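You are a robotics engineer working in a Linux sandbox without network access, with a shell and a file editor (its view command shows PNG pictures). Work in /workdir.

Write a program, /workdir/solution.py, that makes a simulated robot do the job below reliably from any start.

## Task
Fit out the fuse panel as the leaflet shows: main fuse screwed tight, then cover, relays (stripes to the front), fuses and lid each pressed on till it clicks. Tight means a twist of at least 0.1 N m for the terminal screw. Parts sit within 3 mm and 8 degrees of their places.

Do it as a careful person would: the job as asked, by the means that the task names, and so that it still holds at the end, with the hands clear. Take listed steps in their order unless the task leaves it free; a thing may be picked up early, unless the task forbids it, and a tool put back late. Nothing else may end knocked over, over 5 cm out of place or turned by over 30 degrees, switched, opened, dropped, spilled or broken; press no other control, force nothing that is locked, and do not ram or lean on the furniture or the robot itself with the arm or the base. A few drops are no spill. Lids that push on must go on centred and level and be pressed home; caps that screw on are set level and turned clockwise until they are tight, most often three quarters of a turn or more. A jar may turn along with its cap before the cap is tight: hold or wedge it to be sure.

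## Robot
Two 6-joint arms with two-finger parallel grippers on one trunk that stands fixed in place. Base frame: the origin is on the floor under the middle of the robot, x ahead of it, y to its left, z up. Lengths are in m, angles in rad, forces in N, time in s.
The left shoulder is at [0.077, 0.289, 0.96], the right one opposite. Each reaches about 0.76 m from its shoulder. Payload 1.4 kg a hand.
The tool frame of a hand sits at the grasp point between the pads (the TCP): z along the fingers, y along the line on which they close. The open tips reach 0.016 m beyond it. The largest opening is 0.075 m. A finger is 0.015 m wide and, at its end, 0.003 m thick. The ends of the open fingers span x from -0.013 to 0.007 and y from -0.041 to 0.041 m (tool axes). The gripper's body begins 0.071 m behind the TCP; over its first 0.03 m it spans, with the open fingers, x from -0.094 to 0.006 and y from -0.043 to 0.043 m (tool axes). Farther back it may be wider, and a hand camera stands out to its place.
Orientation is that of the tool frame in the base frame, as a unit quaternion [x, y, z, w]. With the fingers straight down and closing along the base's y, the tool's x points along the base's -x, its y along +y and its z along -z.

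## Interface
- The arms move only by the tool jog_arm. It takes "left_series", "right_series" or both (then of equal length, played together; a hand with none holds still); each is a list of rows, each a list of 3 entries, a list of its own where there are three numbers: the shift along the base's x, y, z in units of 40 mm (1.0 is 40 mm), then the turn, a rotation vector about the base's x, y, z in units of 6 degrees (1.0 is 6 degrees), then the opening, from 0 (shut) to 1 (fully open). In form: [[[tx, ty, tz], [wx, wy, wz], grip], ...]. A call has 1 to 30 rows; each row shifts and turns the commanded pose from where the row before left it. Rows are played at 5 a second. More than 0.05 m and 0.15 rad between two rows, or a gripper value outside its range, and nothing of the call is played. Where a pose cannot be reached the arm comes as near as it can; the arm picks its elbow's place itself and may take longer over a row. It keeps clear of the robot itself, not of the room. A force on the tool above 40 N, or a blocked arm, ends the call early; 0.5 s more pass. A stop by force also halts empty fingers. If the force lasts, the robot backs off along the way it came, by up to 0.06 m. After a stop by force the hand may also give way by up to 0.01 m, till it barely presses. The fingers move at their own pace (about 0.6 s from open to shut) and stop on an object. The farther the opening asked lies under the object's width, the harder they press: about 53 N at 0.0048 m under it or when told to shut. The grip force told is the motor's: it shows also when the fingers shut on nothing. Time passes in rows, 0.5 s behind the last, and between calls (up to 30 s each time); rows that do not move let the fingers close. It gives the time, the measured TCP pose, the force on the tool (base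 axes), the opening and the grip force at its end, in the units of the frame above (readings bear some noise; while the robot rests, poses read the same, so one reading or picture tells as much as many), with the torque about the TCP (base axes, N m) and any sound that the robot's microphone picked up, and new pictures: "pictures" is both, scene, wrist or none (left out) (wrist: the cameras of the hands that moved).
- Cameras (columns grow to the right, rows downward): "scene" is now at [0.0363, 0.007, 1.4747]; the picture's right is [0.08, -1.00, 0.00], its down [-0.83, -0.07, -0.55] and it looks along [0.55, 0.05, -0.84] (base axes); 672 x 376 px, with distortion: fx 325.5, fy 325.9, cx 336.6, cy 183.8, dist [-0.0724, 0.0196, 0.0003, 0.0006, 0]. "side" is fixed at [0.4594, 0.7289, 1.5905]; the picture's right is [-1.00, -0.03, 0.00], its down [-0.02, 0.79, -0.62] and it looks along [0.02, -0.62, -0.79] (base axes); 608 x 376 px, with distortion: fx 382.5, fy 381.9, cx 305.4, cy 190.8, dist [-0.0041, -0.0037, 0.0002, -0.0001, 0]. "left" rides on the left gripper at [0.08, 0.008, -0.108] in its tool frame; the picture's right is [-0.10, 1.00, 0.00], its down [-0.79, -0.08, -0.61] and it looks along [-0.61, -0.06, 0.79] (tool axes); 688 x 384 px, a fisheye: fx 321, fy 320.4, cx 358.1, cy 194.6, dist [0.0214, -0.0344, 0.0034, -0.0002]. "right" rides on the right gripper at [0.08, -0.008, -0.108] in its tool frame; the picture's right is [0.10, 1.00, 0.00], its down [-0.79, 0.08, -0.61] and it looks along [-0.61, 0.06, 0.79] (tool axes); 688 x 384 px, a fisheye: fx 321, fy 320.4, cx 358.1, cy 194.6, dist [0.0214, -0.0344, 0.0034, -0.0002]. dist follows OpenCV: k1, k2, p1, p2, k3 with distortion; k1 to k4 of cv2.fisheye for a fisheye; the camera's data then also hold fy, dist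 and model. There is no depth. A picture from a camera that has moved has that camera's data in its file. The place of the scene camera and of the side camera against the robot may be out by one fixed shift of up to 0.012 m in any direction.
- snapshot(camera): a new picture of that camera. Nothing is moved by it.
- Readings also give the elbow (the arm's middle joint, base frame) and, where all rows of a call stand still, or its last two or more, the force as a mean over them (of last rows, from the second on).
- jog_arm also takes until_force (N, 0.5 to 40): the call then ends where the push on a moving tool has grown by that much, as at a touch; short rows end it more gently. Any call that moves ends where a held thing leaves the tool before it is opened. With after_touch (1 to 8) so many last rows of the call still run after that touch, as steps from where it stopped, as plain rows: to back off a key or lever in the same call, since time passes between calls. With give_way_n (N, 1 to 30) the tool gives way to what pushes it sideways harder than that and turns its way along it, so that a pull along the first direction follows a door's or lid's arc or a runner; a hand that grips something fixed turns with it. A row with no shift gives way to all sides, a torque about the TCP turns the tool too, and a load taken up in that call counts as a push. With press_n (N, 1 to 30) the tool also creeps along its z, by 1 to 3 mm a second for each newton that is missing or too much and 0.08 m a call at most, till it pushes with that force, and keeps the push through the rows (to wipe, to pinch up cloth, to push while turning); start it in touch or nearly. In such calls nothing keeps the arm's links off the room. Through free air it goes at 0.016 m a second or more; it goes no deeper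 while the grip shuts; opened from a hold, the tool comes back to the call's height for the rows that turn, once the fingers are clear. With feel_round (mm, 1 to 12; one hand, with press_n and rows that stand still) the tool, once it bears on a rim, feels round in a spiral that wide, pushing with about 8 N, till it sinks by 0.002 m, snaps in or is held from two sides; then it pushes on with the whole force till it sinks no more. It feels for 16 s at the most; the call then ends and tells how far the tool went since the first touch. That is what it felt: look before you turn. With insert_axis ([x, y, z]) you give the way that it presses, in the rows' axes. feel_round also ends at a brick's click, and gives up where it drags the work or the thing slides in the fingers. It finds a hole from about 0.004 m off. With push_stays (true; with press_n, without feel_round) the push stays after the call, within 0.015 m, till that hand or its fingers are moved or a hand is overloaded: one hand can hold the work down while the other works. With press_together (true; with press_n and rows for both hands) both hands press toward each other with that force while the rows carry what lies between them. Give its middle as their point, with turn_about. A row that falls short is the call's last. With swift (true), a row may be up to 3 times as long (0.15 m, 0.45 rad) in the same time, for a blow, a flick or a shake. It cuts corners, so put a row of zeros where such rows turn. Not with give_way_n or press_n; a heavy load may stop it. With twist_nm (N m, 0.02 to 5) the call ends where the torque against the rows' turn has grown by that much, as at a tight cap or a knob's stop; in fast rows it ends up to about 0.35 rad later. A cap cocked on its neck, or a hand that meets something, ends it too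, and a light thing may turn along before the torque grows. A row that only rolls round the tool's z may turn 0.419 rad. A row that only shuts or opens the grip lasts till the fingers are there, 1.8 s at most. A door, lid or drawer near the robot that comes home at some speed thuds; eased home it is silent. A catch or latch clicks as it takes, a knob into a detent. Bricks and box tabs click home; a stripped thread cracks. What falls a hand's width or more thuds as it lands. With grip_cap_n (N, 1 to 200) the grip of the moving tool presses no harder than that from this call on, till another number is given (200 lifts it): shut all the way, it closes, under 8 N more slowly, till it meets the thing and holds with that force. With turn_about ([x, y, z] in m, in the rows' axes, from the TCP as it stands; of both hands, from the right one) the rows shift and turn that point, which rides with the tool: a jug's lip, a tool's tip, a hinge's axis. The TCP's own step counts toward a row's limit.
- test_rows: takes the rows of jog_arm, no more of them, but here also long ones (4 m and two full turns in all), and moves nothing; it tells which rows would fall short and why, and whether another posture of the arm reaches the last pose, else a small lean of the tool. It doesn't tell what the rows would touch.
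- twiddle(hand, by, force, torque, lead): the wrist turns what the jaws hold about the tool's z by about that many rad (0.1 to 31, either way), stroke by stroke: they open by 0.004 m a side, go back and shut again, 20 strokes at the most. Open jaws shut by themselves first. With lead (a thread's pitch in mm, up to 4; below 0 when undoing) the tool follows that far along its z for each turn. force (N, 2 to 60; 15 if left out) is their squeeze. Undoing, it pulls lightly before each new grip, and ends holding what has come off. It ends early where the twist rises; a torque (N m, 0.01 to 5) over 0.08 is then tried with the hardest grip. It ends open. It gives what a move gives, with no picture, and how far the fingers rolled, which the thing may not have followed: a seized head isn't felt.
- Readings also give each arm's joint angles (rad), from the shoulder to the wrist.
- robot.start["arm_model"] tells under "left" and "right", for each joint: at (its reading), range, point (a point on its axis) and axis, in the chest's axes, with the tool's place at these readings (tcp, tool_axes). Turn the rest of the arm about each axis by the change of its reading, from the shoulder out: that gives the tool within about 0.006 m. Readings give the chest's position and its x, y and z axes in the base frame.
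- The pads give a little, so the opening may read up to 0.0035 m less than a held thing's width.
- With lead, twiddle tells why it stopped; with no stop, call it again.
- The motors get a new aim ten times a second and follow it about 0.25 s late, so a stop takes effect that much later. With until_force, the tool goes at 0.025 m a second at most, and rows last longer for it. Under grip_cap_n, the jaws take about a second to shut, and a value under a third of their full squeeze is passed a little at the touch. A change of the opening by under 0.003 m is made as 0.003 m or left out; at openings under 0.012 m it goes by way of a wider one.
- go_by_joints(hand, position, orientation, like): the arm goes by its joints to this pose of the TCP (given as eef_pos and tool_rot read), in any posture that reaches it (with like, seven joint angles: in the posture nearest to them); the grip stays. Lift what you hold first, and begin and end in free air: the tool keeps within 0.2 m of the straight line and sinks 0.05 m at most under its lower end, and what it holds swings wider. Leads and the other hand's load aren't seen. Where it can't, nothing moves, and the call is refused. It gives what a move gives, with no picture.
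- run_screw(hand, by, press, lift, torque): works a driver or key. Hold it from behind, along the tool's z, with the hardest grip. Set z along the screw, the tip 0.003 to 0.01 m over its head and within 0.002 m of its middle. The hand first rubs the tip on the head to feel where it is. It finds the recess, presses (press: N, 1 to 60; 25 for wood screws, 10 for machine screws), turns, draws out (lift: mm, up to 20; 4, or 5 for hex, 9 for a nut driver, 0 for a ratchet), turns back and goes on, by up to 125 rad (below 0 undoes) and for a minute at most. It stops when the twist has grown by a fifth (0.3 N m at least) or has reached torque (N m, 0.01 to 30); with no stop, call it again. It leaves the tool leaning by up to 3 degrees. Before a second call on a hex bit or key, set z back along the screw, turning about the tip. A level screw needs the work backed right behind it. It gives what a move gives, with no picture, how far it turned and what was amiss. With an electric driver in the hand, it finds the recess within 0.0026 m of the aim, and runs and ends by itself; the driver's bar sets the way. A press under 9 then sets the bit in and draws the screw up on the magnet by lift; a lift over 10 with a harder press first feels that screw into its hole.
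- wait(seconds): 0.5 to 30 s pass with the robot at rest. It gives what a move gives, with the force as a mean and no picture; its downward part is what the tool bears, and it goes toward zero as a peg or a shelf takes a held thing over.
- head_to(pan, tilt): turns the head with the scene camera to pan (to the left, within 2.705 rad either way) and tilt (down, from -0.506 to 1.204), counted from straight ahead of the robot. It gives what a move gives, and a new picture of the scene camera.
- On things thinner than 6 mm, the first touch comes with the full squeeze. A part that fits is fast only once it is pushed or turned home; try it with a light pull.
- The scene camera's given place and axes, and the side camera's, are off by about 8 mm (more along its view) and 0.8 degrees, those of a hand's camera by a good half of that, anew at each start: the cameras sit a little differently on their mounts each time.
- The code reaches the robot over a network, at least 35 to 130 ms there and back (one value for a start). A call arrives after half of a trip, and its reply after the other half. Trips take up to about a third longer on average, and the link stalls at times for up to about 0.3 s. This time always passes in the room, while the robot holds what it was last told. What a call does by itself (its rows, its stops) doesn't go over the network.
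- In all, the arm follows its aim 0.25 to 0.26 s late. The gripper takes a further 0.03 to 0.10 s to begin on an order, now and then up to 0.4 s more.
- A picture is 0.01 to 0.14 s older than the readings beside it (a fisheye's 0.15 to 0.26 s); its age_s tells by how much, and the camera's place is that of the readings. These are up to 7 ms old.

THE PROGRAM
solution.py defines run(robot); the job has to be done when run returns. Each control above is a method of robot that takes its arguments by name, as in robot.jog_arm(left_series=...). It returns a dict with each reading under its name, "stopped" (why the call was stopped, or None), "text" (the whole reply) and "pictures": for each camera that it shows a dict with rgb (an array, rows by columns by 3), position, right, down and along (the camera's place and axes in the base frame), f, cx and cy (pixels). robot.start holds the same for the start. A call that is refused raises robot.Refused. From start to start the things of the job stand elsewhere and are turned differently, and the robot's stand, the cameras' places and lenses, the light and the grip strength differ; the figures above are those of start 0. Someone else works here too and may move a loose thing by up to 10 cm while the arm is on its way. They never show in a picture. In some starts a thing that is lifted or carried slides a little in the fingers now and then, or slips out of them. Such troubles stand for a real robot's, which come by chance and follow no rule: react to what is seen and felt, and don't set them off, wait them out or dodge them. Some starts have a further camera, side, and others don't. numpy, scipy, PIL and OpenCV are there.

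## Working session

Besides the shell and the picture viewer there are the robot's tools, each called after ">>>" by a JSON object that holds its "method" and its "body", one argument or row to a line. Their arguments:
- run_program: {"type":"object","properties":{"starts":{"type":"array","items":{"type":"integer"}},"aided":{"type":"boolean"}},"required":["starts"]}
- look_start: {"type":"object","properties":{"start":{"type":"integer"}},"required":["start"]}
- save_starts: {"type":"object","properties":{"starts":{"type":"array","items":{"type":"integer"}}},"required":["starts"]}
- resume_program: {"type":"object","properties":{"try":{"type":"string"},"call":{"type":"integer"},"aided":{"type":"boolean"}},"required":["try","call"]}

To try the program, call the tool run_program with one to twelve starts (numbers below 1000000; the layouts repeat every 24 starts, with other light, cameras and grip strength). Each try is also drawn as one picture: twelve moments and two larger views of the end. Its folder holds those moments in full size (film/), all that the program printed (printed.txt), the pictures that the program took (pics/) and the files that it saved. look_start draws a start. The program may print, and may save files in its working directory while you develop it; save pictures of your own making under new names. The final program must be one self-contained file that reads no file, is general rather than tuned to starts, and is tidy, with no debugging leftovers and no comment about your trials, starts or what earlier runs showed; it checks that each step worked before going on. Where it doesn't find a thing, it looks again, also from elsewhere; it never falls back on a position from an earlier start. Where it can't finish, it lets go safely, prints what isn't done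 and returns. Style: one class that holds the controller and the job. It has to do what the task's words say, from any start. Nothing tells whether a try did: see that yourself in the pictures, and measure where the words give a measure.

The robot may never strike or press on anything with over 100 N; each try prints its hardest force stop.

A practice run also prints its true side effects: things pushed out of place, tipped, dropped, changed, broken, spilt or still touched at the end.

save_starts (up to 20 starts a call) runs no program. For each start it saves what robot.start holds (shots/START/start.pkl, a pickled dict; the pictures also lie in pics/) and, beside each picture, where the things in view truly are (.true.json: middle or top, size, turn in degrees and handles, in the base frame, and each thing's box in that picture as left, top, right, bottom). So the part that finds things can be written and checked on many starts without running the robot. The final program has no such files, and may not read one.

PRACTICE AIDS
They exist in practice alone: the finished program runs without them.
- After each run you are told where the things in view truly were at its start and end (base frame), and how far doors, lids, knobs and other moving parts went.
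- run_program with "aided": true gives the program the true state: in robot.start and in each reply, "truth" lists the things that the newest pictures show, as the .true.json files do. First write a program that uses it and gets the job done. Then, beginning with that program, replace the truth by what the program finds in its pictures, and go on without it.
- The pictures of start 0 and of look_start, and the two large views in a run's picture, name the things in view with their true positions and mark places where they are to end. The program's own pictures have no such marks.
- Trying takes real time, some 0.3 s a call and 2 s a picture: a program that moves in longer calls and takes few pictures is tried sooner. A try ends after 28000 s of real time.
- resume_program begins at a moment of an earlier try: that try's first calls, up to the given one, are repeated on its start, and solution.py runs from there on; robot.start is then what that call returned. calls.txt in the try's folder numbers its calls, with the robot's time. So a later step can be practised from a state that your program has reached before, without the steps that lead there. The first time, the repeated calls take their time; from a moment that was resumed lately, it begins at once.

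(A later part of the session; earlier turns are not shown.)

```bash
cd /workdir && wc -l dev/*.py && cat dev/core.py
```

```text
   52 dev/arm.py
  519 dev/core.py
  287 dev/ctl.py
   42 dev/est.py
   58 dev/hook.py
    5 dev/io_.py
  453 dev/job.py
   70 dev/kin.py
   57 dev/measure.py
   89 dev/models.py
   33 dev/viz.py
 1665 total
import itertools
from types import SimpleNamespace

import cv2
import numpy as np
from scipy.spatial import ConvexHull
from scipy.spatial.transform import Rotation

MM = 1e-3
DEG = np.pi / 180
TABLE = 0.740
SIDE = {"right": 1, "left": -1}


# ---------------------------------------------------------------- rigid motions
def turn(vector):
    return cv2.Rodrigues(np.asarray(vector, float))[0]


def frame(position=(0, 0, 0), rotation=None):
    pose = np.eye(4)
    pose[:3, 3] = position
    if rotation is not None:
        pose[:3, :3] = rotation
    return pose


def flat(x=0.0, y=0.0, z=0.0, yaw=0.0):
    return frame((x, y, z), turn((0, 0, yaw)))


def inverse(pose):
    return frame(-pose[:3, :3].T @ pose[:3, 3], pose[:3, :3].T)


def carry(pose, points):
    return np.asarray(points, float) @ pose[:3, :3].T + pose[:3, 3]


def yaw_of(pose):
    return np.arctan2(pose[1, 0] - pose[0, 1], pose[0, 0] + pose[1, 1])


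def wrap(angle, period=2 * np.pi):
    return (angle + period / 2) % period - period / 2


def nudged(pose, step):
    """The pose shifted by step[:3] and turned about its own origin by step[3:], in base axes."""
    return frame(pose[:3, 3] + step[:3], turn(step[3:]) @ pose[:3, :3])


def gap(start, end):
    """The step that nudges start into end."""
    rotation = Rotation.from_matrix(end[:3, :3] @ start[:3, :3].T).as_rotvec()
    return np.r_[end[:3, 3] - start[:3, 3], rotation]


def lever(origin, point):
    """Turns a nudge about origin into the same motion as a nudge about point."""
    matrix = np.eye(6)
    matrix[:3, 3:] = np.cross(np.eye(3), point - origin).T
    return matrix


def spread(shift, angle, axes=np.eye(3)):
    """The covariance of a nudge, from its sizes in mm and degrees along the given axes."""
    both = np.kron(np.eye(2), axes)
    return both @ np.diag(np.r_[np.ones(3) * shift * MM, np.ones(3) * angle * DEG] ** 2) @ both.T


def raised(pose, height):
    return flat(z=height) @ pose


def leaning(position, yaw=0.0, tilt=0.0):
    """A tool pose with a level closing line whose fingers lean by tilt toward the heading yaw."""
    return frame(position, turn((0, 0, yaw)) @ turn((0, np.pi - tilt, 0)))


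# ---------------------------------------------------------------- the arm
UPPER_ARM, FOREARM, FOREARM_BEND, WRIST = 0.264, 0.25224, 0.2402, 0.0739
SHOULDER_OUT, TCP_IN_WRIST = 0.02, np.array([0.0442, 0.0, 0.1664])
JOINT_LOW = np.array([-2.5, -1.5, 0.42, -1.45, 0.1, -2.0])
JOINT_HIGH = np.array([2.9, 2.0, 3.0, 1.45, 3.04, 2.0])
STIFFNESS = np.array([300.0, 330.0, 300.0, 22.0, 18.0, 18.0])


def arm_base(hand):
    return np.array([0.06, -0.3 * SIDE[hand], 0.96])


def arm_chain(hand, q):
    """The tool pose, and a point and the axis of each of the six joints."""
    side = SIDE[hand]
    swing = turn((0, 0, side * q[0]))
    pitches = np.array([q[1], q[1] + q[2] - FOREARM_BEND, q[1] + q[2] + q[3]])
    links = np.c_[np.sin(pitches), np.zeros(3), np.cos(pitches)] * [[UPPER_ARM], [FOREARM], [WRIST]]
    points = np.cumsum(np.vstack([(0, 0, 0), (SHOULDER_OUT, 0, 0), links, (0, 0, 0)]), axis=0)
    points = points @ swing.T + arm_base(hand)
    wrist = swing @ turn((0, pitches[2], 0))
    tool = wrist @ turn((side * (q[4] - np.pi / 2), 0, 0)) @ turn((0, 0, side * q[5]))
    axes = np.array([(0, 0, side), *[swing[:, 1]] * 3, side * wrist[:, 0], side * tool[:, 2]])
    return frame(points[5] + tool @ TCP_IN_WRIST, tool), points, axes


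def arm_joints(hand, pose):
    """The joint angles for a tool pose. Beyond the arm's reach the elbow's angle falls under its limit."""
    side = SIDE[hand]
    wrist = pose[:3, 3] - pose[:3, :3] @ TCP_IN_WRIST - arm_base(hand)
    swing = np.arctan2(wrist[1], wrist[0])
    tool = turn((0, 0, -swing)) @ pose[:3, :3]
    pitch = np.arctan2(tool[0, 2], tool[2, 2]) % (2 * np.pi)
    out = np.hypot(wrist[0], wrist[1]) - SHOULDER_OUT - WRIST * np.sin(pitch)
    up = wrist[2] - WRIST * np.cos(pitch)
    cosine = (out ** 2 + up ** 2 - UPPER_ARM ** 2 - FOREARM ** 2) / (2 * UPPER_ARM * FOREARM)
    bend = np.arccos(np.clip(cosine, -1, 1)) - max(cosine - 1, 0)
    shoulder = np.arctan2(out, up) - np.arctan2(FOREARM * np.sin(bend), UPPER_ARM + FOREARM * np.cos(bend))
    elbow = bend + FOREARM_BEND
    return np.array([side * swing, shoulder, elbow, pitch - shoulder - elbow,
                     np.pi / 2 - side * np.arcsin(np.clip(tool[1, 2], -1, 1)),
                     side * np.arctan2(tool[1, 0], tool[1, 1])])


def joint_margin(hand, pose):
    """How far, in rad, the joint that is nearest to its limit is from it."""
    q = arm_joints(hand, pose)
    return min((q - JOINT_LOW).min(), (JOINT_HIGH - q).min())


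def pushing(hand, read, point, force):
    """The aim at which the soft arm, held at the pose read, pushes on point (in the tool's axes) with force."""
    q = arm_joints(hand, read)
    pose, points, axes = arm_chain(hand, q)
    torques = (axes * np.cross(carry(pose, point) - points, force)).sum(1)
    return arm_chain(hand, q + torques / STIFFNESS)[0] @ inverse(pose) @ read


def gravity_torques(pose, points, axes):
    centres = np.array([(points[1] + points[2]) / 2, (points[2] + points[3]) / 2, (points[3] + points[4]) / 2,
                        points[4], points[5] + 0.07 * pose[:3, 2]])
    masses = np.triu(np.tile([1.4, 1.0, 0.45, 0.4, 0.7], (6, 1)), -1)
    levers = masses @ centres - masses.sum(1)[:, None] * points
    return 9.81 * (levers[:, 0] * axes[:, 1] - levers[:, 1] * axes[:, 0])


# What may be amiss between an arm's readings and its true pose: the shift and turn of its foot,
# the zero of each joint, and the sag of each joint per N m.
ARM_DOUBT = np.r_[[15 * MM] * 3, 0.3 * DEG, 0.3 * DEG, 1.0 * DEG,
                  np.array([1.0, 1.0, 1.0, 2.5, 2.0, 1.5]) * DEG, 1e-6, 0.001, 0.002, 0.008, 0.02, 1e-6]
ARM_GUESS = np.r_[np.zeros(12), 0, 0.0005, 0.0005, 0.008, 0.02, 0]


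def true_tool(hand, read, errors):
    q = arm_joints(hand, read)
    pose, points, axes = arm_chain(hand, q)
    bent = arm_chain(hand, q + errors[6:12] + errors[12:18] * gravity_torques(pose, points, axes))[0]
    foot = frame(arm_base(hand))
    return nudged(foot, errors[:6]) @ inverse(foot) @ bent @ inverse(pose) @ read


# ---------------------------------------------------------------- cameras
def make_view(picture):
    axes = np.array([picture["right"], picture["down"], picture["along"]], float).T
    left, _, right = np.linalg.svd(axes)
    return SimpleNamespace(rgb=picture["rgb"].astype(np.float32), pose=frame(picture["position"], left @ right),
                           focal=np.array([picture["f"], picture["fy"]]), dist=np.array(picture["dist"], float),
                           centre=np.array([picture["cx"], picture["cy"]]), fisheye=picture["model"] == "fisheye",
                           blockers=[])


def project(view, points):
    local = (points - view.pose[:3, 3]) @ view.pose[:3, :3]
    k = view.dist
    radius = np.hypot(local[..., 0], local[..., 1]) + 1e-12
    if view.fisheye:
        angle = np.minimum(np.arctan2(radius, local[..., 2]), 1.5)
        square = angle ** 2
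        scale = angle * (1 + square * (k[0] + square * (k[1] + square * (k[2] + square * k[3])))) / radius
    else:
        tangent = np.minimum(radius / np.maximum(local[..., 2], 1e-6), 2.0)
        square = tangent ** 2
        scale = tangent * (1 + square * (k[0] + square * (k[1] + square * k[4]))) / radius
    return local[..., :2] * scale[..., None] * view.focal + view.centre


def in_picture(view, pixels, border=4):
    size = np.array(view.rgb.shape[1::-1])
    inside = np.all((pixels > border) & (pixels < size - 1 - border), axis=-1)
    if view.fisheye:
        inside &= np.linalg.norm((pixels - view.centre) / view.focal, axis=-1) < 0.98
    return inside


def sample(image, pixels):
    pixels = pixels.astype(np.float32)
    return cv2.remap(image, pixels[..., 0], pixels[..., 1], cv2.INTER_LINEAR, borderMode=cv2.BORDER_REPLICATE)


# ---------------------------------------------------------------- models made of boxes
def box(x, y, z):
    """Corner to corner, from ranges in mm; a single number is a width about zero."""
    return np.array([(-v / 2, v / 2) if np.isscalar(v) else v for v in (x, y, z)], float).T * MM


def solid(pose, corners):
    """A box as the planes [normal, offset] that bound it."""
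    normals = np.vstack([-pose[:3, :3].T, pose[:3, :3].T])
    return np.c_[normals, np.r_[-corners[0], corners[1]] + normals @ pose[:3, 3]]


def hidden(eye, points, solids, slack=0.6 * MM):
    """Which points lie behind one of the convex solids, seen from eye."""
    rays = points - eye
    end = 1 - slack / np.linalg.norm(rays, axis=1)
    covered = np.zeros(len(points), bool)
    for planes in solids:
        speed = rays @ planes[:, :3].T
        when = (planes[:, 3] - planes[:, :3] @ eye) / np.where(np.abs(speed) < 1e-12, 1e-12, speed)
        enter = np.where(speed < 0, when, 0).max(1)
        leave = np.where(speed >= 0, when, np.inf).min(1)
        covered |= (enter < leave) & (enter < end)
    return covered


def line_marks(start, end, inward=(0, 0, 0), step=2 * MM, trim=0.8 * MM):
    """Rows of [point, tangent, direction to the darker side or zeros] along an edge."""
    length = np.linalg.norm(end - start)
    tangent = (end - start) / length
    count = int(np.clip((length - 2 * trim) / step, 1, 24))
    along = trim + (np.arange(count) + 0.5) / count * (length - 2 * trim)
    return np.c_[start + along[:, None] * tangent, np.tile(np.r_[tangent, inward], (count, 1))]


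def box_marks(corners, foot=True):
    marks = []
    for axis in range(3):
        for first in (0, 1):
            for second in (0, 1):
                start = corners[0].copy()
                start[(axis + 1) % 3] = corners[first, (axis + 1) % 3]
                start[(axis + 2) % 3] = corners[second, (axis + 2) % 3]
                end = start.copy()
                end[axis] = corners[1, axis]
                if foot or end[2] > corners[0, 2]:
                    marks.append(line_marks(start, end))
    return np.vstack(marks)


def patch_marks(corners, dark=1):
    """The rim of a level rectangle that is darker (or, with -1, lighter) than what is round it."""
    (x0, y0, _), (x1, y1, z) = corners
    rim = np.array([(x0, y0, z), (x1, y0, z), (x1, y1, z), (x0, y1, z)])
    inward = dark * np.array([(0, 1, 0), (-1, 0, 0), (0, -1, 0), (1, 0, 0)])
    return np.vstack([line_marks(rim[i], rim[(i + 1) % 4], inward[i], trim=0.5 * MM) for i in range(4)])


def ring_marks(x, y, z, radius, dark=1, count=12):
    angles = np.arange(count) * 2 * np.pi / count
    out = np.c_[np.cos(angles), np.sin(angles), np.zeros(count)]
    return np.c_[(np.array([x, y, z]) + radius * out) * MM, np.cross((0, 0, 1), out), -dark * out]


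def painted(colour, corners, counts=(4, 2, 2), weight=1.0, inset=1.2 * MM):
    """Spots (colour, point, weight) spread through a box."""
    inset = np.minimum(inset, (corners[1] - corners[0]) / 2)
    lines = [np.linspace(high, low, n) for low, high, n in zip(corners[0] + inset, corners[1] - inset, counts)]
    points = np.stack(np.meshgrid(*lines), axis=-1).reshape(-1, 3)
    return [(colour, point, weight / len(points)) for point in points]


ROUND = 90


def round_marks(profile, power):
    """Marks all over a body whose section is a rounded square; profile holds rows of height and width in mm."""
    heights = np.arange(profile[0][0], profile[-1][0], 1.5)
    angles = np.arange(ROUND) * 2 * np.pi / ROUND
    section = np.c_[np.cos(angles), np.sin(angles)]
    section /= np.linalg.norm(section, power, axis=1)[:, None]
    across = np.interp(heights, *np.transpose(profile))[:, None, None] / 2 * section
    points = np.dstack([across, np.repeat(heights[:, None], len(angles), 1)]) * MM
    up, around = np.gradient(points, axis=0), np.roll(points, -1, 1) - np.roll(points, 1, 1)
    return np.dstack([points, *(v / np.linalg.norm(v, axis=2)[..., None] for v in (up, np.cross(up, around), around))])


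def model(boxes=(), marks=(), plain=(), spots=(), shell=(), contour=np.zeros((0, 9))):
    """Boxes whose edges show, further marks, boxes that only hide things, spots of colour,
    boxes that only fill space, and marks that show only where they lie on the outline."""
    rows = [box_marks(corners) for corners in boxes] + list(marks)
    return SimpleNamespace(marks=np.vstack(rows + [np.zeros((0, 9))]), contour=contour, spots=list(spots),
                           boxes=[(np.eye(4), corners) for corners in (*boxes, *plain)],
                           bulk=[(np.eye(4), corners) for corners in (*boxes, *plain, *shell)])


def joined(*placed):
    """One model from (pose, model) pairs."""
    whole = model(spots=[(colour, carry(pose, point), weight) for pose, part in placed for colour, point, weight in part.spots])
    for pose, part in placed:
        for key in ("marks", "contour"):
            rows = (getattr(part, key).reshape(-1, 3) @ pose[:3, :3].T).reshape(-1, 9) + np.r_[pose[:3, 3], np.zeros(6)]
            setattr(whole, key, np.vstack([getattr(whole, key), rows]))
        for key in ("boxes", "bulk"):
            getattr(whole, key).extend((pose @ inner, corners) for inner, corners in getattr(part, key))
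    return whole


def solids_of(part, pose, shrink=0.0):
    return [solid(pose @ inner, corners + [[shrink], [-shrink]]) for inner, corners in part.boxes]


def visible_marks(view, part, pose, blockers=()):
    rings = part.contour.reshape(-1, ROUND, 9)
    facing = ((rings[..., :3] - carry(inverse(pose), view.pose[:3, 3])) * rings[..., 6:]).sum(2) > 0
    marks = np.vstack([part.marks, rings[facing != np.roll(facing, 1, 1)] * np.repeat([1, 1, 0], 3)])
    points = carry(pose, marks[:, :3])
    shown = in_picture(view, project(view, points))
    solids = solids_of(part, pose, 0.1 * MM) + list(view.blockers) + list(blockers)
    shown[shown] = ~hidden(view.pose[:3, 3], points[shown], solids)
    return marks[shown]


def edge_profiles(view, marks, pose, reach):
    """Across each mark: its pixel, its normal in the picture, and how much like an edge each half pixel is."""
    points = carry(pose, marks[:, :3])
    pixels = project(view, points)
    along = project(view, points + 1e-4 * marks[:, 3:6] @ pose[:3, :3].T) - pixels
    along /= np.linalg.norm(along, axis=1)[:, None] + 1e-12
    normals = along[:, ::-1] * [1, -1]
    darker = np.sign(((project(view, points + 1e-4 * marks[:, 6:] @ pose[:3, :3].T) - pixels) * normals).sum(1))
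    offsets = np.arange(-2 * reach - 2, 2 * reach + 3) / 2
    line = pixels[:, None] + offsets[:, None] * normals[:, None]
    colours = sum(sample(view.rgb, line + shift * along[:, None]) for shift in (-1.2, 0, 1.2)) / 3
    change = (colours[:, 4:] - colours[:, :-4]) / (0.5 * (colours[:, 4:] + colours[:, :-4]).mean(2)[..., None] + 25)
    strength = np.where(darker[:, None] == 0, np.sqrt((change ** 2).mean(2)),
                        np.maximum(-darker[:, None] * change.mean(2), 0))
    return pixels, normals, offsets[2:-2], strength


def pixel_slopes(view, marks, pose, normals):
    """How each mark moves along its normal with each of the six components of a nudge."""
    points = carry(pose, marks[:, :3])
    pixels = project(view, points)
    slopes = np.stack([((project(view, points + 1e-5 * axis) - pixels) * normals).sum(1) / 1e-5
                       for axis in np.eye(3)], axis=1)
    return np.c_[slopes, np.cross(points - pose[:3, 3], slopes)]


def fit_edges(view, part, prior, doubt, blockers=(), start=None, reaches=(5, 4, 3, 2, 2)):
    """The pose near prior (doubt: its 6 x 6 covariance) at which the model's edges lie on the picture's."""
    pose = prior if start is None else start
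    stiffness = np.linalg.inv(doubt)
    result = SimpleNamespace(pose=pose, match=0.0, count=0, information=np.zeros((6, 6)))
    for reach in reaches:
        marks = visible_marks(view, part, pose, blockers)
        if len(marks) < 6:
            return result
        _, normals, offsets, strength = edge_profiles(view, marks, pose, reach)
        peaks = (strength[:, 1:-1] >= strength[:, :-2]) & (strength[:, 1:-1] > strength[:, 2:])
        liking = peaks * np.sqrt(strength[:, 1:-1]) * np.exp(-0.5 * (offsets[1:-1] / (0.8 * reach)) ** 2)
        best, rows = liking.argmax(1) + 1, np.arange(len(marks))
        before, top, after = (strength[rows, best + k] for k in (-1, 0, 1))
        found = offsets[best] + 0.25 * (before - after) / np.minimum(before - 2 * top + after, -1e-9)
        trust = peaks.any(1) * np.clip((top - 0.03) / 0.12, 0, 1)
        slopes = pixel_slopes(view, marks, pose, normals)
        step, off_prior = np.zeros(6), gap(pose, prior)
        for width in (reach, reach / 2, reach / 4, reach / 4):
            weights = trust / (1 + ((found - slopes @ step) / width) ** 2) ** 2
            information = slopes.T @ (slopes * weights[:, None])
            step = np.linalg.solve(information + stiffness, slopes.T @ (weights * found) + stiffness @ off_prior)
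        pose = nudged(pose, step)
        agree = (trust > 0.15) & (np.abs(found - slopes @ step) < 0.8)
        result = SimpleNamespace(pose=pose, match=agree.mean(), count=int(agree.sum()), information=information)
    return result


# ---------------------------------------------------------------- finding things by colour
# Hue and its width in degrees, then the ranges of saturation and brightness, all against the table's colour.
COLOURS = {
    "red": (31, 13, 0.35, 9, 0.15, 9), "orange": (57, 11, 0.45, 9, 0.2, 9), "yellow": (80, 12, 0.25, 9, 0.2, 9),
    "green": (148, 35, 0.2, 9, 0.1, 9), "blue": (-102, 20, 0.25, 9, 0.15, 9), "purple": (-52, 28, 0.18, 9, 0.15, 9),
    "brown": (42, 20, 0.09, 0.7, 0.1, 0.85), "wood": (59, 22, 0.08, 0.42, 0.45, 9),
    "white": (-105, 60, 0.035, 0.22, 0.9, 9), "grey": (-105, 35, 0.07, 0.28, 0.75, 9),
    "slate": (-105, 45, 0.05, 0.3, 0.12, 0.72), "dark": (0, 1e4, -1, 0.45, 0.01, 0.66),
    "tint": (-120, 80, 0.008, 0.075, 0.6, 1.15), "table": (0, 1e4, -1, 0.04, 0.75, 1.35),
}


def table_colour(view):
    grid = np.stack(np.meshgrid(np.arange(0.3, 0.9, 0.01), np.arange(-0.55, 0.55, 0.01), TABLE), axis=-1)[:, :, 0]
    pixels = project(view, grid)
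    colours = sample(view.rgb, pixels)[in_picture(view, pixels)] + 1
    green, blue = colours[:, 1] / colours[:, 0], colours[:, 2] / colours[:, 0]
    beige = (colours[:, 0] > 70) & (green > 0.83) & (green < 1.06) & (blue / green > 0.72) & (blue / green < 0.93)
    return np.median(colours[beige], axis=0) if beige.sum() > 20 else np.array([165.0, 152.0, 127.0])


def likeness(view, colour, rgb=None):
    """How well, from 0 to 1, each pixel of the picture (or each of the given colours) has the named colour."""
    ratio = ((view.rgb if rgb is None else rgb) + 2) / table_colour(view).astype(np.float32)
    red, green, blue = np.moveaxis(ratio, -1, 0) / ratio.sum(-1)
    across, up = 1.5 * (red - green), 0.866 * (red + green - 2 * blue)
    hue, width, low, high, dim, bright = COLOURS[colour]
    strength, light = np.hypot(across, up), ratio.max(-1)
    inside = np.minimum.reduce([(strength - low) / (0.4 * abs(low)), (high - strength) / (0.4 * high),
                                (light - dim) / (0.3 * dim), (bright - light) / (0.3 * bright)])
    return np.clip(inside + 0.5, 0, 1) * np.exp(-(wrap(np.arctan2(up, across) / DEG - hue, 360) / width) ** 4)


def search(view, part, around, span, yaws, cell):
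    """The level pose within span of around at which the part's spots meet their colours best, and how well."""
    radius = int(max(np.hypot(*point[:2]) for _, point, _ in part.spots) / cell) + 1
    steps = (np.ones(2) * span / cell).astype(int)
    xs, ys = (around[k, 3] + cell * np.arange(-n - radius, n + radius + 1) for k, n in enumerate(steps))
    spots = [(colour, round(point[2] + around[2, 3], 3), point, weight) for colour, point, weight in part.spots]
    images = {colour: likeness(view, colour).astype(np.float32) for colour in {spot[0] for spot in spots}}
    maps = {}
    for height in {spot[1] for spot in spots}:
        grid = np.stack(np.meshgrid(xs, ys, height, indexing="ij"), axis=-1)[:, :, 0]
        pixels = project(view, grid)
        seen = in_picture(view, pixels) & (sample(view.shade, pixels) < 0.5)
        for colour in {spot[0] for spot in spots if spot[1] == height}:
            maps[colour, height] = np.where(seen, sample(images[colour], pixels), np.float32(0.3))
    best, pose = -1.0, around
    for yaw in yaws:
        score, rotation = np.zeros(2 * steps + 1, np.float32), turn((0, 0, yaw))
        for colour, height, point, weight in spots:
            i, j = radius + np.round(rotation[:2] @ point / cell).astype(int)
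            score += np.float32(weight) * maps[colour, height][i:i + score.shape[0], j:j + score.shape[1]]
        score = cv2.GaussianBlur(score, (0, 0), 0.8)
        if score.max() > best:
            i, j = np.unravel_index(score.argmax(), score.shape)
            best, pose = score.max(), flat(xs[radius + i], ys[radius + j], around[2, 3], yaw)
    return pose, best / sum(spot[3] for spot in spots)


# ---------------------------------------------------------------- the hand
FULL_OPENING = 75 * MM
FINGER_PROFILE = [(16, -6, 2.7), (-11, -33, 7.4), (-45, -67, 21.5), (-60, -82, 25.0)]  # z, far x, thickness


def finger_corners(opening, side, levels):
    return np.array([(x, side * (opening / MM / 2 + y), z) for z, far, thick in levels
                     for x in (6, far) for y in (0, thick)]) * MM


def finger_model(opening):
    """The outline of the fingers as the hand's camera sees it."""
    marks = []
    for side in (1, -1):
        tip, knee, shoulder, inner, heel, back = (
            np.array([x, side * (opening / MM / 2 + y), z]) * MM for x, y, z in
            ((6, 2.64, 16), (6, 7.35, -10.95), (6, 21.5, -45), (6, 0, 16), (-6, 0, 16), (-46, 1.75, -30)))
        marks += [line_marks(tip, knee, (0, -side, 0), 1.5 * MM, 1.5 * MM),
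                  line_marks(knee, shoulder, (0, -side, 0), trim=1.5 * MM),
                  line_marks(heel, back, (0, side, 0), trim=2 * MM),
                  line_marks(inner, heel, (0, side, 0), 1.5 * MM, 1.5 * MM),
                  line_marks(inner, tip, (0, 0, -1), 0.6 * MM, 0.5 * MM)]
    return model(marks=marks)


def hand_hulls(opening):
    """The corners of the convex pieces that make up the fingers and the gripper's body."""
    fingers = [finger_corners(opening, side, FINGER_PROFILE[k:k + 2]) for side in (1, -1) for k in range(3)]
    return fingers + [np.array([(x, y, z) for x in (-94, 10) for y in (-62, 62) for z in (-101, -57)]) * MM]


def hull_solid(points, grown=0.0):
    planes = np.unique(ConvexHull(points).equations.round(6), axis=0)
    return np.c_[planes[:, :3], grown - planes[:, 3]]


def hand_points(opening):
    """Points all over the fingers, the gripper, the wrist and the camera, and the room that each of them wants."""
    points = []
    for z in (17.3, 15, 12, 9, 6, 2, -3, -11, -22, -34, -45, -60):
        far, thick = (np.interp(-z, [-row[0] for row in FINGER_PROFILE], [row[k] for row in FINGER_PROFILE]) for k in (1, 2))
        points += [(x, side * (opening / MM / 2 + y), z) for side in (1, -1) for x in np.linspace(far, 6, 6)
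                   for y in (0, thick)]
    points += [(x, y, z) for x in np.linspace(-94, 10, 5) for y in np.linspace(-62, 62, 6) for z in (-60, -100)]
    points += [(-44 + 46 * np.cos(a), 46 * np.sin(a), z) for a in np.arange(8) * np.pi / 4 for z in (-135, -170, -205)]
    points += [(x, y, z) for x in (72, 86, 100) for y in (-22, 0, 22) for z in (-102, -116, -130)]
    points += [(x, 0, -120) for x in (20, 35, 50, 65)]
    points = np.array(points) * MM
    return points, np.clip((-points[:, 2] - 10 * MM) * 0.08, 0, 7 * MM)


def box_points(part):
    return np.array([carry(inner, point) for inner, corners in part.bulk
                     for _, point, _ in painted(None, corners, np.ceil((corners[1] - corners[0]) / 0.02).astype(int) + 1, inset=0)])


def distances(points, boxes):
    """How far each point is from the table and the nearest of the (pose, corners) boxes; below zero inside."""
    poses, corners = (np.array(column) for column in zip(*boxes))
    local = np.einsum("bpi,bij->bpj", points - poses[:, None, :3, 3], poses[:, :3, :3])
    outside = np.maximum(corners[:, None, 0] - local, local - corners[:, None, 1])
    away = np.linalg.norm(np.maximum(outside, 0), axis=2) + np.minimum(outside.max(2), 0)
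    return np.minimum(away.min(0), points[:, 2] - TABLE)


def straight(start, end, step=0.03, angle=0.12):
    change = gap(start, end)
    count = int(max(np.linalg.norm(change[:3]) / step, np.linalg.norm(change[3:]) / angle)) + 1
    return [nudged(start, change * k / count) for k in range(1, count + 1)]


def within_limits(hand, pose):
    return np.clip(arm_joints(hand, pose), JOINT_LOW + 0.03, JOINT_HIGH - 0.03)


def swept(hand, start, end):
    """The poses, a row apart, on the way along which all joints turn evenly."""
    first, last = within_limits(hand, start), within_limits(hand, end)
    for count in range(1, 200):
        poses = [arm_chain(hand, first + (last - first) * k / count)[0] for k in range(count + 1)]
        steps = np.array([gap(a, b) for a, b in zip(poses, poses[1:])])
        if np.linalg.norm(steps[:, :3], axis=1).max() < 0.036 and np.linalg.norm(steps[:, 3:], axis=1).max() < 0.125:
            return poses[1:]
```

```bash
cd /workdir && cat dev/models.py
```

```text
from core import *


# ---------------------------------------------------------------- the things of the job (sizes in mm)
PLATE = TABLE + 30 * MM


def panel_model():
    marks = [patch_marks(box((x + dx - 4.1, x + dx + 4.1), (y - 0.9, y + 0.9), 0))
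             for y in (112, 81, 50, 19) for x in (24, -24) for dx in (8.2, -8.2)]
    marks += [patch_marks(box((x + dx - a, x + dx + a), (y + dy - b, y + dy + b), 0))
              for y in (-24, -70) for x in (24, -24)
              for dx, dy, a, b in ((7.9, 0, 0.9, 3.3), (-8, 0, 3.3, 0.9), (0, 8.4, 3.3, 0.9), (0, -8.4, 3.3, 0.9))]
    posts = [box(x, (-123.8, -102.1), (0, 14.3)) for x in ((15.9, 36.8), (-36.8, -15.9))]
    rims = [box(sorted(side * np.array(x)), y, (14.4, 17)) for side in (1, -1) for x, y in
            (((15.9, 36.8), (-123.8, -121.4)), ((15.9, 36.8), (-104.5, -102.1)), ((34.4, 36.8), (-123.8, -102.1)))]
    spots = painted("grey", box(100, (-98, 132), 0), (4, 9, 1), 2) + painted("dark", box(115, 279, (-9, -9)), (2, 9, 1))
    spots += painted("dark", box(90, 279, (-9, -9)), (4, 2, 1))
    spots += [spot for post in posts for spot in painted("yellow", post, (2, 2, 2), 0.5, 4 * MM)]
    return model([box(117.4, 281.2, (-28.1, -8.4)), *posts], marks + [patch_marks(box(104, 268, 0), -1)],
                 [box(104, 268, (-8.4, 0)), *rims], spots)


def rack_model(length):
    top = box(99.5, length - 10, (12, 26))
    return model([box(109.3, length, (0, 12)), top],
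                 spots=painted("wood", top, (2, 6, 1), 1, 2 * MM) + painted("wood", top, (5, 2, 1), 1, 2 * MM))


def fuse_model(colour):
    body = box(27.2, 7.6, (0, 19.8))
    return model([body, box(28.8, 8.7, (19.8, 21.8))], plain=[box(24.4, 1, (-12.5, 0))],
                 spots=painted(colour, box(27.2, 7.6, (1, 21.8)), (3, 2, 2), 0.5))


def relay_model(colour):
    body = box(27.5, 27.5, (1.3, 26))
    return model([body], [patch_marks(box((-11.8, -7.4), 23.2, (26, 26)))], [box(22, 18, (-11, 1.3))],
                 painted(colour, box((-6, 13), 26, (26, 26)), (3, 3, 1)))


def main_fuse_model():
    body = box(27.8, 18.6, (-3.8, 10.5))
    return model([body, box((13.9, 34), 16.2, (0, 1)), box((-34, -13.9), 16.2, (0, 1))],
                 [ring_marks(x, 0, 1, 3.3, 0) for x in (25.5, -25.5)], spots=painted("purple", body, (4, 3, 2), 2))


def tray_model():
    board = box(89.6, (-80, 29.5), (0, 12))
    rests = [box(x, 27.4, (12, 20)) for x in ((16.1, 23.7), (-23.7, -16.1))]
    return model([board, box(79.2, (-71.9, -44.1), (12, 17.8)), *rests],
                 spots=painted("wood", board, (2, 6, 1), 1, 2 * MM) + painted("wood", board, (5, 2, 1), 1, 2 * MM))


def screw_model():
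    return model(plain=[box(9, 9, (0, 4.5)), box(5, 5, (-11.5, 0))])


def cover_model():
    body = box(81, 28.8, (0, 29.3))
    return model([body], spots=painted("red", body, (6, 3, 2)))


def lid_model():
    handle = box(12.3, 69.4, (46.3, 63.9))
    spots = painted("slate", box(12.3, 69.4, (60, 60)), (2, 6, 1), 2) + painted("tint", box(0, 110, (60, 60)), (1, 2, 1))
    spots += painted("tint", box(90, 240, (46, 46)), (4, 6, 1)) + painted("table", box(170, 330, (25, 25)), (2, 5, 1))
    return model([handle], [box_marks(box(111, 275, (0, 46.3)))], spots=spots, shell=[box(111, 275, (0, 46.3))])


def stand_model():
    return model([box(47.8, 47.8, (0, 38.7))], spots=painted("dark", box(36, 36, (5, 36)), (3, 3, 2)))


def driver_model():
    handle = round_marks(((43, 23), (45.5, 26.5), (48, 26.5), (51.3, 23.4), (55, 23.9), (59, 26.4), (63.8, 29.7), (68.6, 30.8),
                          (74.4, 31.4), (86.5, 31.8), (89, 30.3), (91.8, 24.3), (94.5, 12)), 2.7)
    shaft = round_marks(((1.5, 3.4), (4, 5.9), (40, 5.9)), 2)
    seams = [np.c_[ring[:, :3], ring[:, 9:], np.tile((0, 0, -1), (len(ring), 1))] for ring in (handle[29, ::2], shaft[9, ::5])]
    cores = [box(24, 24, (63, 91)), box(30, 13, (66, 89)), box(13, 30, (66, 89)), box(18, 18, (43, 63)), box(4.1, 4.1, (4, 43))]
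    return model(marks=seams, plain=cores, shell=[box(32, 32, (43, 95)), box(2, 2, (0, 4))],
                 contour=np.vstack([*handle, *shaft])[:, :9], spots=painted("red", box(16, 16, (92, 92)), (3, 3, 1), 2))


def leaflet_model():
    sheet = joined((frame(rotation=turn((0, 22 * DEG, 0))), model(plain=[box((0, 60), 440, (0, 340))])))
    sheet.spots = painted("white", box((5, 5), 410, 0), (1, 12, 1)) + painted("table", box((-12, -12), 410, 0), (1, 12, 1))
    sheet.spots += painted("white", box((20, 70), 415, 0), (3, 2, 1), 0.5) + painted("table", box((0, 50), 480, 0), (3, 2, 1), 0.5)
    return sheet
```

```bash
cd /workdir && cat dev/ctl.py
```

```text
from models import *

CAMERA_MOUNT = {"right": frame((0.0800, -0.0077, -0.1070), turn((-0.534, -0.484, 1.4157))),
                "left": frame((0.0800, 0.0078, -0.1060), turn((-0.496, -0.547, 1.6020)))}
JITTER = spread(0.8, 0.17)
FUSE_RACK = (("orange", "green", "orange", "yellow"), ("yellow", "blue", "green", "red"))
RELAY_RACK = (("white", "blue"), ("white", "brown"))


class Trouble(Exception):
    pass


class Base:
    def __init__(self, robot):
        self.robot = robot
        self.now = robot.start
        self.grip = {hand: 1.0 for hand in SIDE}
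        self.aim = {hand: self.reading(hand) for hand in SIDE}
        self.errors = {hand: ARM_GUESS.copy() for hand in SIDE}
        self.doubt = {hand: np.diag(ARM_DOUBT ** 2) for hand in SIDE}
        self.local = {hand: np.eye(4) for hand in SIDE}
        self.mount = dict(CAMERA_MOUNT)
        self.clicked = False
        self.learnt = set()
        self.things = {}
        self.add("panel", panel_model(), at=flat(z=PLATE))
        for name, part in (("fuse rack", rack_model(159.3)), ("relay rack", rack_model(119.6)), ("tray", tray_model()),
                           ("cover", cover_model()), ("lid", lid_model()), ("stand", stand_model()),
                           ("leaflet", leaflet_model())):
            self.add(name, part, at=flat(z=TABLE))
        self.add("driver", driver_model(), "stand", flat(0, 0, 6.5 * MM))
        self.add("main fuse", main_fuse_model(), "tray", flat(0, 0, 20 * MM))
        for k, x in enumerate((22, -22)):
            self.add(f"screw {k}", screw_model(), "tray", flat(x * MM, -58 * MM, 23.5 * MM))
        for r, row in enumerate(FUSE_RACK):
            for c, colour in enumerate(row):
                self.add(f"fuse {r}{c}", fuse_model(colour), "fuse rack", flat(0.024 - 0.048 * r, 0.054 - 0.036 * c, 0.026))
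        for r, row in enumerate(RELAY_RACK):
            for c, colour in enumerate(row):
                self.add(f"relay {r}{c}", relay_model(colour), "relay rack", flat(0.026 - 0.052 * r, 0.03 - 0.06 * c, 0.026, c * (2 * r - 1) * np.pi / 2))

    def note(self, *words):
        pass

    # ------------------------------------------------------------ what is where
    def add(self, name, part, on=None, at=None):
        self.things[name] = SimpleNamespace(name=name, model=part, on=on, at=at, surveyed=None, found=False)

    def pose(self, name):
        if name is None or name in SIDE:
            return np.eye(4) if name is None else self.tool(name)
        return self.pose(self.things[name].on) @ self.things[name].at

    def root(self, name):
        on = self.things[name].on
        return name if on is None or on in SIDE else self.root(on)

    def attach(self, name, on, pose=None):
        thing = self.things[name]
        thing.on, thing.at = on, inverse(self.pose(on)) @ (self.pose(name) if pose is None else pose)

    def assembly(self, name, without=()):
        return joined((np.eye(4), self.things[name].model), *[(thing.at, self.assembly(thing.name, without))
                      for thing in self.things.values() if thing.on == name and thing.name not in without])

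    def held(self, hand):
        return next((thing for thing in self.things.values() if thing.on == hand), None)

    def obstacles(self, without=()):
        return [(self.pose(name) @ inner, corners) for name, thing in self.things.items()
                if thing.on not in SIDE and name not in without for inner, corners in thing.model.bulk]

    # ------------------------------------------------------------ the arms
    def reading(self, hand):
        return frame(self.now[f"{hand}_eef_pos"], Rotation.from_quat(self.now[f"{hand}_tool_rot"]).as_matrix())

    def opening(self, hand):
        return self.now[f"{hand}_opening"]

    def tool(self, hand):
        return self.local[hand] @ true_tool(hand, self.reading(hand), self.errors[hand])

    def as_read(self, hand, goal, rounds=3):
        """What the arm reads when its tool is truly at goal."""
        goal = read = inverse(self.local[hand]) @ goal
        for _ in range(rounds):
            read = nudged(read, gap(true_tool(hand, read, self.errors[hand]), goal))
        return read

    def play(self, hand, poses, still=0, look=False, **options):
        """Takes the hand's aim through poses (as read), one a row where a row can go that far."""
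        path, pace = [self.aim[hand]], 3 if options.get("swift") else 1
        for pose in poses:
            path += straight(path[-1], pose, 0.048 * pace, 0.145 * pace)
        steps = [gap(a, b) for a, b in zip(path, path[1:])] + [np.zeros(6)] * max(still, look)
        rows = [[(step[:3] / 0.04).tolist(), (step[3:] / (6 * DEG)).tolist(), self.grip[hand]] for step in steps]
        self.aim[hand] = path[-1]
        while rows:
            batch, rows = rows[:30], rows[30:]
            pictures = {"pictures": "wrist"} if look and not rows else {}
            self.now = self.robot.jog_arm(**{f"{hand}_series": batch}, **options, **pictures)
            self.clicked |= "snap" in self.now["text"] or "click" in self.now["text"]
            if self.now["stopped"]:
                self.trim(hand, 1)
                break
        return self.now["stopped"]

    def trim(self, hand, share):
        """Takes up a share of the gap that sag and friction leave between the aim and the arm."""
        self.aim[hand] = nudged(self.aim[hand], share * gap(self.aim[hand], self.reading(hand)))

    def set_opening(self, hand, opening):
        self.grip[hand] = float(opening / FULL_OPENING)
        self.play(hand, [], 1)

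    def move(self, hand, goal, step=0.02, trim=0.6, **options):
        self.trim(hand, trim)
        return self.play(hand, straight(self.aim[hand], self.as_read(hand, goal), step), **options)

    def miss(self, hand, goal, point=(0, 0, 0.016)):
        return gap(self.tool(hand) @ frame(point), goal @ frame(point))

    def clearance(self, hand, tools, opening, boxes, load=None):
        points, room = hand_points(opening)
        if load is not None:
            extra = carry(load.at, box_points(load.model))
            points, room = np.vstack([points, extra]), np.r_[room, np.zeros(len(extra))]
        return min((distances(carry(tool, points), boxes) - room).min() for tool in tools)

    def travel(self, hand, goal, look=False):
        """Goes to goal over the top of whatever is in the way."""
        self.trim(hand, 0.7)
        start, end, boxes = self.aim[hand], self.as_read(hand, goal), self.obstacles()
        best = None
        for lift in (0, 0.015, 0.03, 0.05, 0.075, 0.1, 0.13):
            height = min(start[2, 3], end[2, 3]) + lift
            up, down = (raised(pose, max(height - pose[2, 3], 0)) for pose in (start, end))
            across = swept(hand, up, down)
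            truly = [true_tool(hand, pose, self.errors[hand]) for pose in across]
            tools = [pose for a, b in zip(truly, truly[1:]) for pose in straight(a, b, 0.012)] or truly
            room = self.clearance(hand, tools, max(self.opening(hand), self.grip[hand] * FULL_OPENING), boxes, self.held(hand))
            if best is None or room > best[0]:
                best = room, (straight(start, up) if height > start[2, 3] else []) + across + (straight(down, end) if height > end[2, 3] else [])
            if room > 0.02:
                break
        self.note("travel room", best[0] / MM, "lift", lift)
        path = [start]
        for pose in best[1]:
            path += straight(path[-1], arm_chain(hand, within_limits(hand, pose))[0], 0.045, 0.14)
        if self.play(hand, path[1:], look=look):
            raise Trouble(f"the {hand} arm was stopped on its way: {self.now['stopped']}")

    def park(self, hand):
        goal = leaning((0.25, -0.47 * SIDE[hand], 0.97))
        if np.linalg.norm(gap(self.tool(hand), goal)[:3]) > 0.05:
            self.travel(hand, goal)

    # ------------------------------------------------------------ seeing
    def wrist_view(self, hand):
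        if hand not in (self.now.get("pictures") or ()):
            self.play(hand, [], look=True)
        view = make_view(self.now["pictures"][hand])
        view.hand, view.read, view.opening = hand, self.reading(hand), self.opening(hand)
        self.aim_view(view, self.tool(hand))
        hulls = hand_hulls(view.opening)
        view.shade = np.zeros(view.rgb.shape[:2], np.float32)
        for hull in hulls:
            self.shade(view, carry(self.tool(hand), hull))
        return view

    def aim_view(self, view, tool):
        view.pose = tool @ self.mount[view.hand]
        view.blockers = [hull_solid(carry(tool, hull), 0.8 * MM) for hull in hand_hulls(view.opening)]

    def shade(self, view, points):
        middles = (points[:, None] + points[None]).reshape(-1, 3) / 2
        cv2.fillConvexPoly(view.shade, cv2.convexHull(np.round(project(view, middles)).astype(np.int32)), 1.0)

    def find_mount(self, hand):
        """Finds where the hand's camera truly sits, from the outline of the fingers in its pictures."""
        tool, doubt, found = np.eye(4), spread(6, 0.5), 0
        for opening in (0.075, 0.04, 0.02, 0.06, 0.03):
            self.grip[hand] = opening / FULL_OPENING
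            self.play(hand, [], 2, look=True)
            view = self.wrist_view(hand)
            view.pose, view.blockers = CAMERA_MOUNT[hand], []
            shifts = [(0, 0, 0)] if found else [(0, 0, 0), *(np.vstack([np.eye(3), -np.eye(3)]) * 7 * MM)]
            fits = [fit_edges(view, finger_model(view.opening), tool, doubt, start=frame(shift) @ tool,
                              reaches=(4, 3, 2, 2) if found else (14, 10, 7, 5, 3, 2, 2)) for shift in shifts]
            fit = max(fits, key=lambda fit: fit.match)
            self.note("mount", hand, fit.match, gap(np.eye(4), fit.pose) / MM)
            if fit.match > 0.65:
                tool, doubt, found = fit.pose, np.linalg.inv(np.linalg.inv(doubt) + fit.information), found + 1
            if found == 2:
                self.mount[hand] = inverse(tool) @ CAMERA_MOUNT[hand]
                return
        raise Trouble(f"the {hand} camera does not show the fingers")

    def survey(self):
        """Finds roughly, with the scene camera, the things that stand on the table."""
        for hand in SIDE:
            self.park(hand)
        self.now = self.robot.head_to(pan=0.0, tilt=0.95)
        view = make_view(self.now["pictures"]["scene"])
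        view.shade = np.zeros(view.rgb.shape[:2], np.float32)
        for name in ("panel", "leaflet", "stand", "fuse rack", "relay rack", "tray", "cover", "lid"):
            thing, part = self.things[name], self.assembly(name)
            if thing.on is None and (thing.surveyed is None or name not in ("panel", "leaflet")):
                yaws = np.arange(-30, 31, 2) if name in ("panel", "leaflet") else np.arange(-90, 90, 6)
                around, span = flat(0.58, 0, thing.at[2, 3]), np.array([0.33, 0.56])
                if thing.surveyed is not None:
                    around, span = thing.at, 0.14
                pose, score = search(view, part, around, span, yaws * DEG, 3 * MM)
                self.note("survey", name, pose[:2, 3], yaw_of(pose) / DEG, score)
                if thing.surveyed is None or np.linalg.norm(gap(thing.surveyed, pose)[:2]) > 0.008:
                    thing.at, thing.surveyed, thing.found = pose, pose, False
            for inner, corners in part.bulk:
                self.shade(view, carry(self.pose(name) @ inner, np.array(np.meshgrid(*corners.T)).reshape(3, -1).T))

    def blockers(self, without):
        return [planes for name, thing in self.things.items() if name not in without and self.root(name) not in without
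                and name not in ("leaflet",) for planes in solids_of(thing.model, self.pose(name), -0.5 * MM)]

    def locate(self, view, name, without=(), span=None):
        """Fits a thing that stands on the table to a hand's picture, and learns from it how the arm errs."""
        hand, thing, part = view.hand, self.things[name], self.assembly(name, without)
        errors, before = self.errors[hand], self.local[hand]
        self.local[hand] = np.eye(4)
        tool = true_tool(hand, view.read, errors)
        self.aim_view(view, tool)
        slopes = np.array([gap(tool, true_tool(hand, view.read, errors + 1e-6 * row)) / 1e-6 for row in np.eye(len(errors))]).T
        blockers = self.blockers([name]) + [planes for other in without for planes in solids_of(self.things[other].model, self.pose(other), -1 * MM)]
        starts = [(thing.at, (5, 4, 3, 2, 2))]
        if span:
            yaws = yaw_of(thing.at) + (np.arange(-6, 7, 2) if name == "panel" else np.arange(-45, 46, 5)) * DEG
            for height in (-0.012, 0, 0.012) if name == "panel" else (0,):
                starts.append((search(view, self.assembly(name), raised(thing.at, height), span, yaws, 2 * MM)[0], (12, 9, 6, 4, 3, 2, 2)))
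        best = None
        for start, reaches in starts:
            prior = thing.at if name == "panel" else start
            over = lever(tool[:3, 3], prior[:3, 3])
            doubt = over @ (slopes @ self.doubt[hand] @ slopes.T + JITTER) @ over.T
            if name != "panel":
                doubt += spread(np.array([6, 6, 0.2]), np.array([0.1, 0.1, 4]))
            fit = fit_edges(view, part, prior, doubt, blockers, start, reaches)
            if best is None or fit.count * fit.match > best[0].count * best[0].match:
                best = fit, prior, over, doubt
        fit, prior, over, doubt = best
        self.note("locate", name, fit.match, fit.count, gap(thing.at, fit.pose)[:3] / MM, gap(thing.at, fit.pose)[3:] / DEG)
        self.shown(view, part, fit.pose, blockers)
        if fit.match < 0.5 or fit.count < 30:
            self.local[hand] = before
            self.aim_view(view, self.tool(hand))
            return False
        gain = self.doubt[hand] @ (over @ slopes).T @ np.linalg.inv(doubt)
        self.errors[hand] = errors - gain @ gap(prior, fit.pose)
        self.doubt[hand] = self.doubt[hand] - gain @ (doubt - np.linalg.inv(np.linalg.inv(doubt) + fit.information)) @ gain.T
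        seen = true_tool(hand, view.read, self.errors[hand]) @ inverse(tool) @ fit.pose
        if name != "panel":
            thing.at = flat(seen[0, 3], seen[1, 3], thing.at[2, 3], yaw_of(seen))
        self.local[hand] = thing.at @ inverse(seen)
        self.aim_view(view, self.tool(hand))
        return True

    def shown(self, view, part, pose, blockers=()):
        pass

    def reachable(self, hand, goal):
        return joint_margin(hand, self.as_read(hand, goal, 1))

    def learn_arm(self, hand):
        """Looks at the panel from a few sides."""
        panel, side, learnt = self.pose("panel"), SIDE[hand], 0
        for x, y, z, heading, tilt in ((-30, 20, 140, 10, 10), (-10, 40, 90, 45, 25), (-10, 60, 70, -25, 30), (0, 20, 60, 20, 45),
                                       (-60, 0, 170, 0, 15), (-40, 80, 110, 30, 20), (-20, 0, 100, 0, 30)):
            place = carry(panel, np.array([x, -side * y, z]) * MM)
            goal = next((pose for pose in (leaning(place, side * heading * DEG, (tilt + more) * DEG) for more in range(0, 40, 5))
                         if self.reachable(hand, pose) > 0.1), None)
            if goal is None:
                continue
            self.travel(hand, goal, look=True)
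            learnt += self.locate(self.wrist_view(hand), "panel", span=0.05 if learnt < 2 else None)
            if learnt == 4:
                self.learnt.add(hand)
                return
        raise Trouble(f"the {hand} camera does not find the panel")
```

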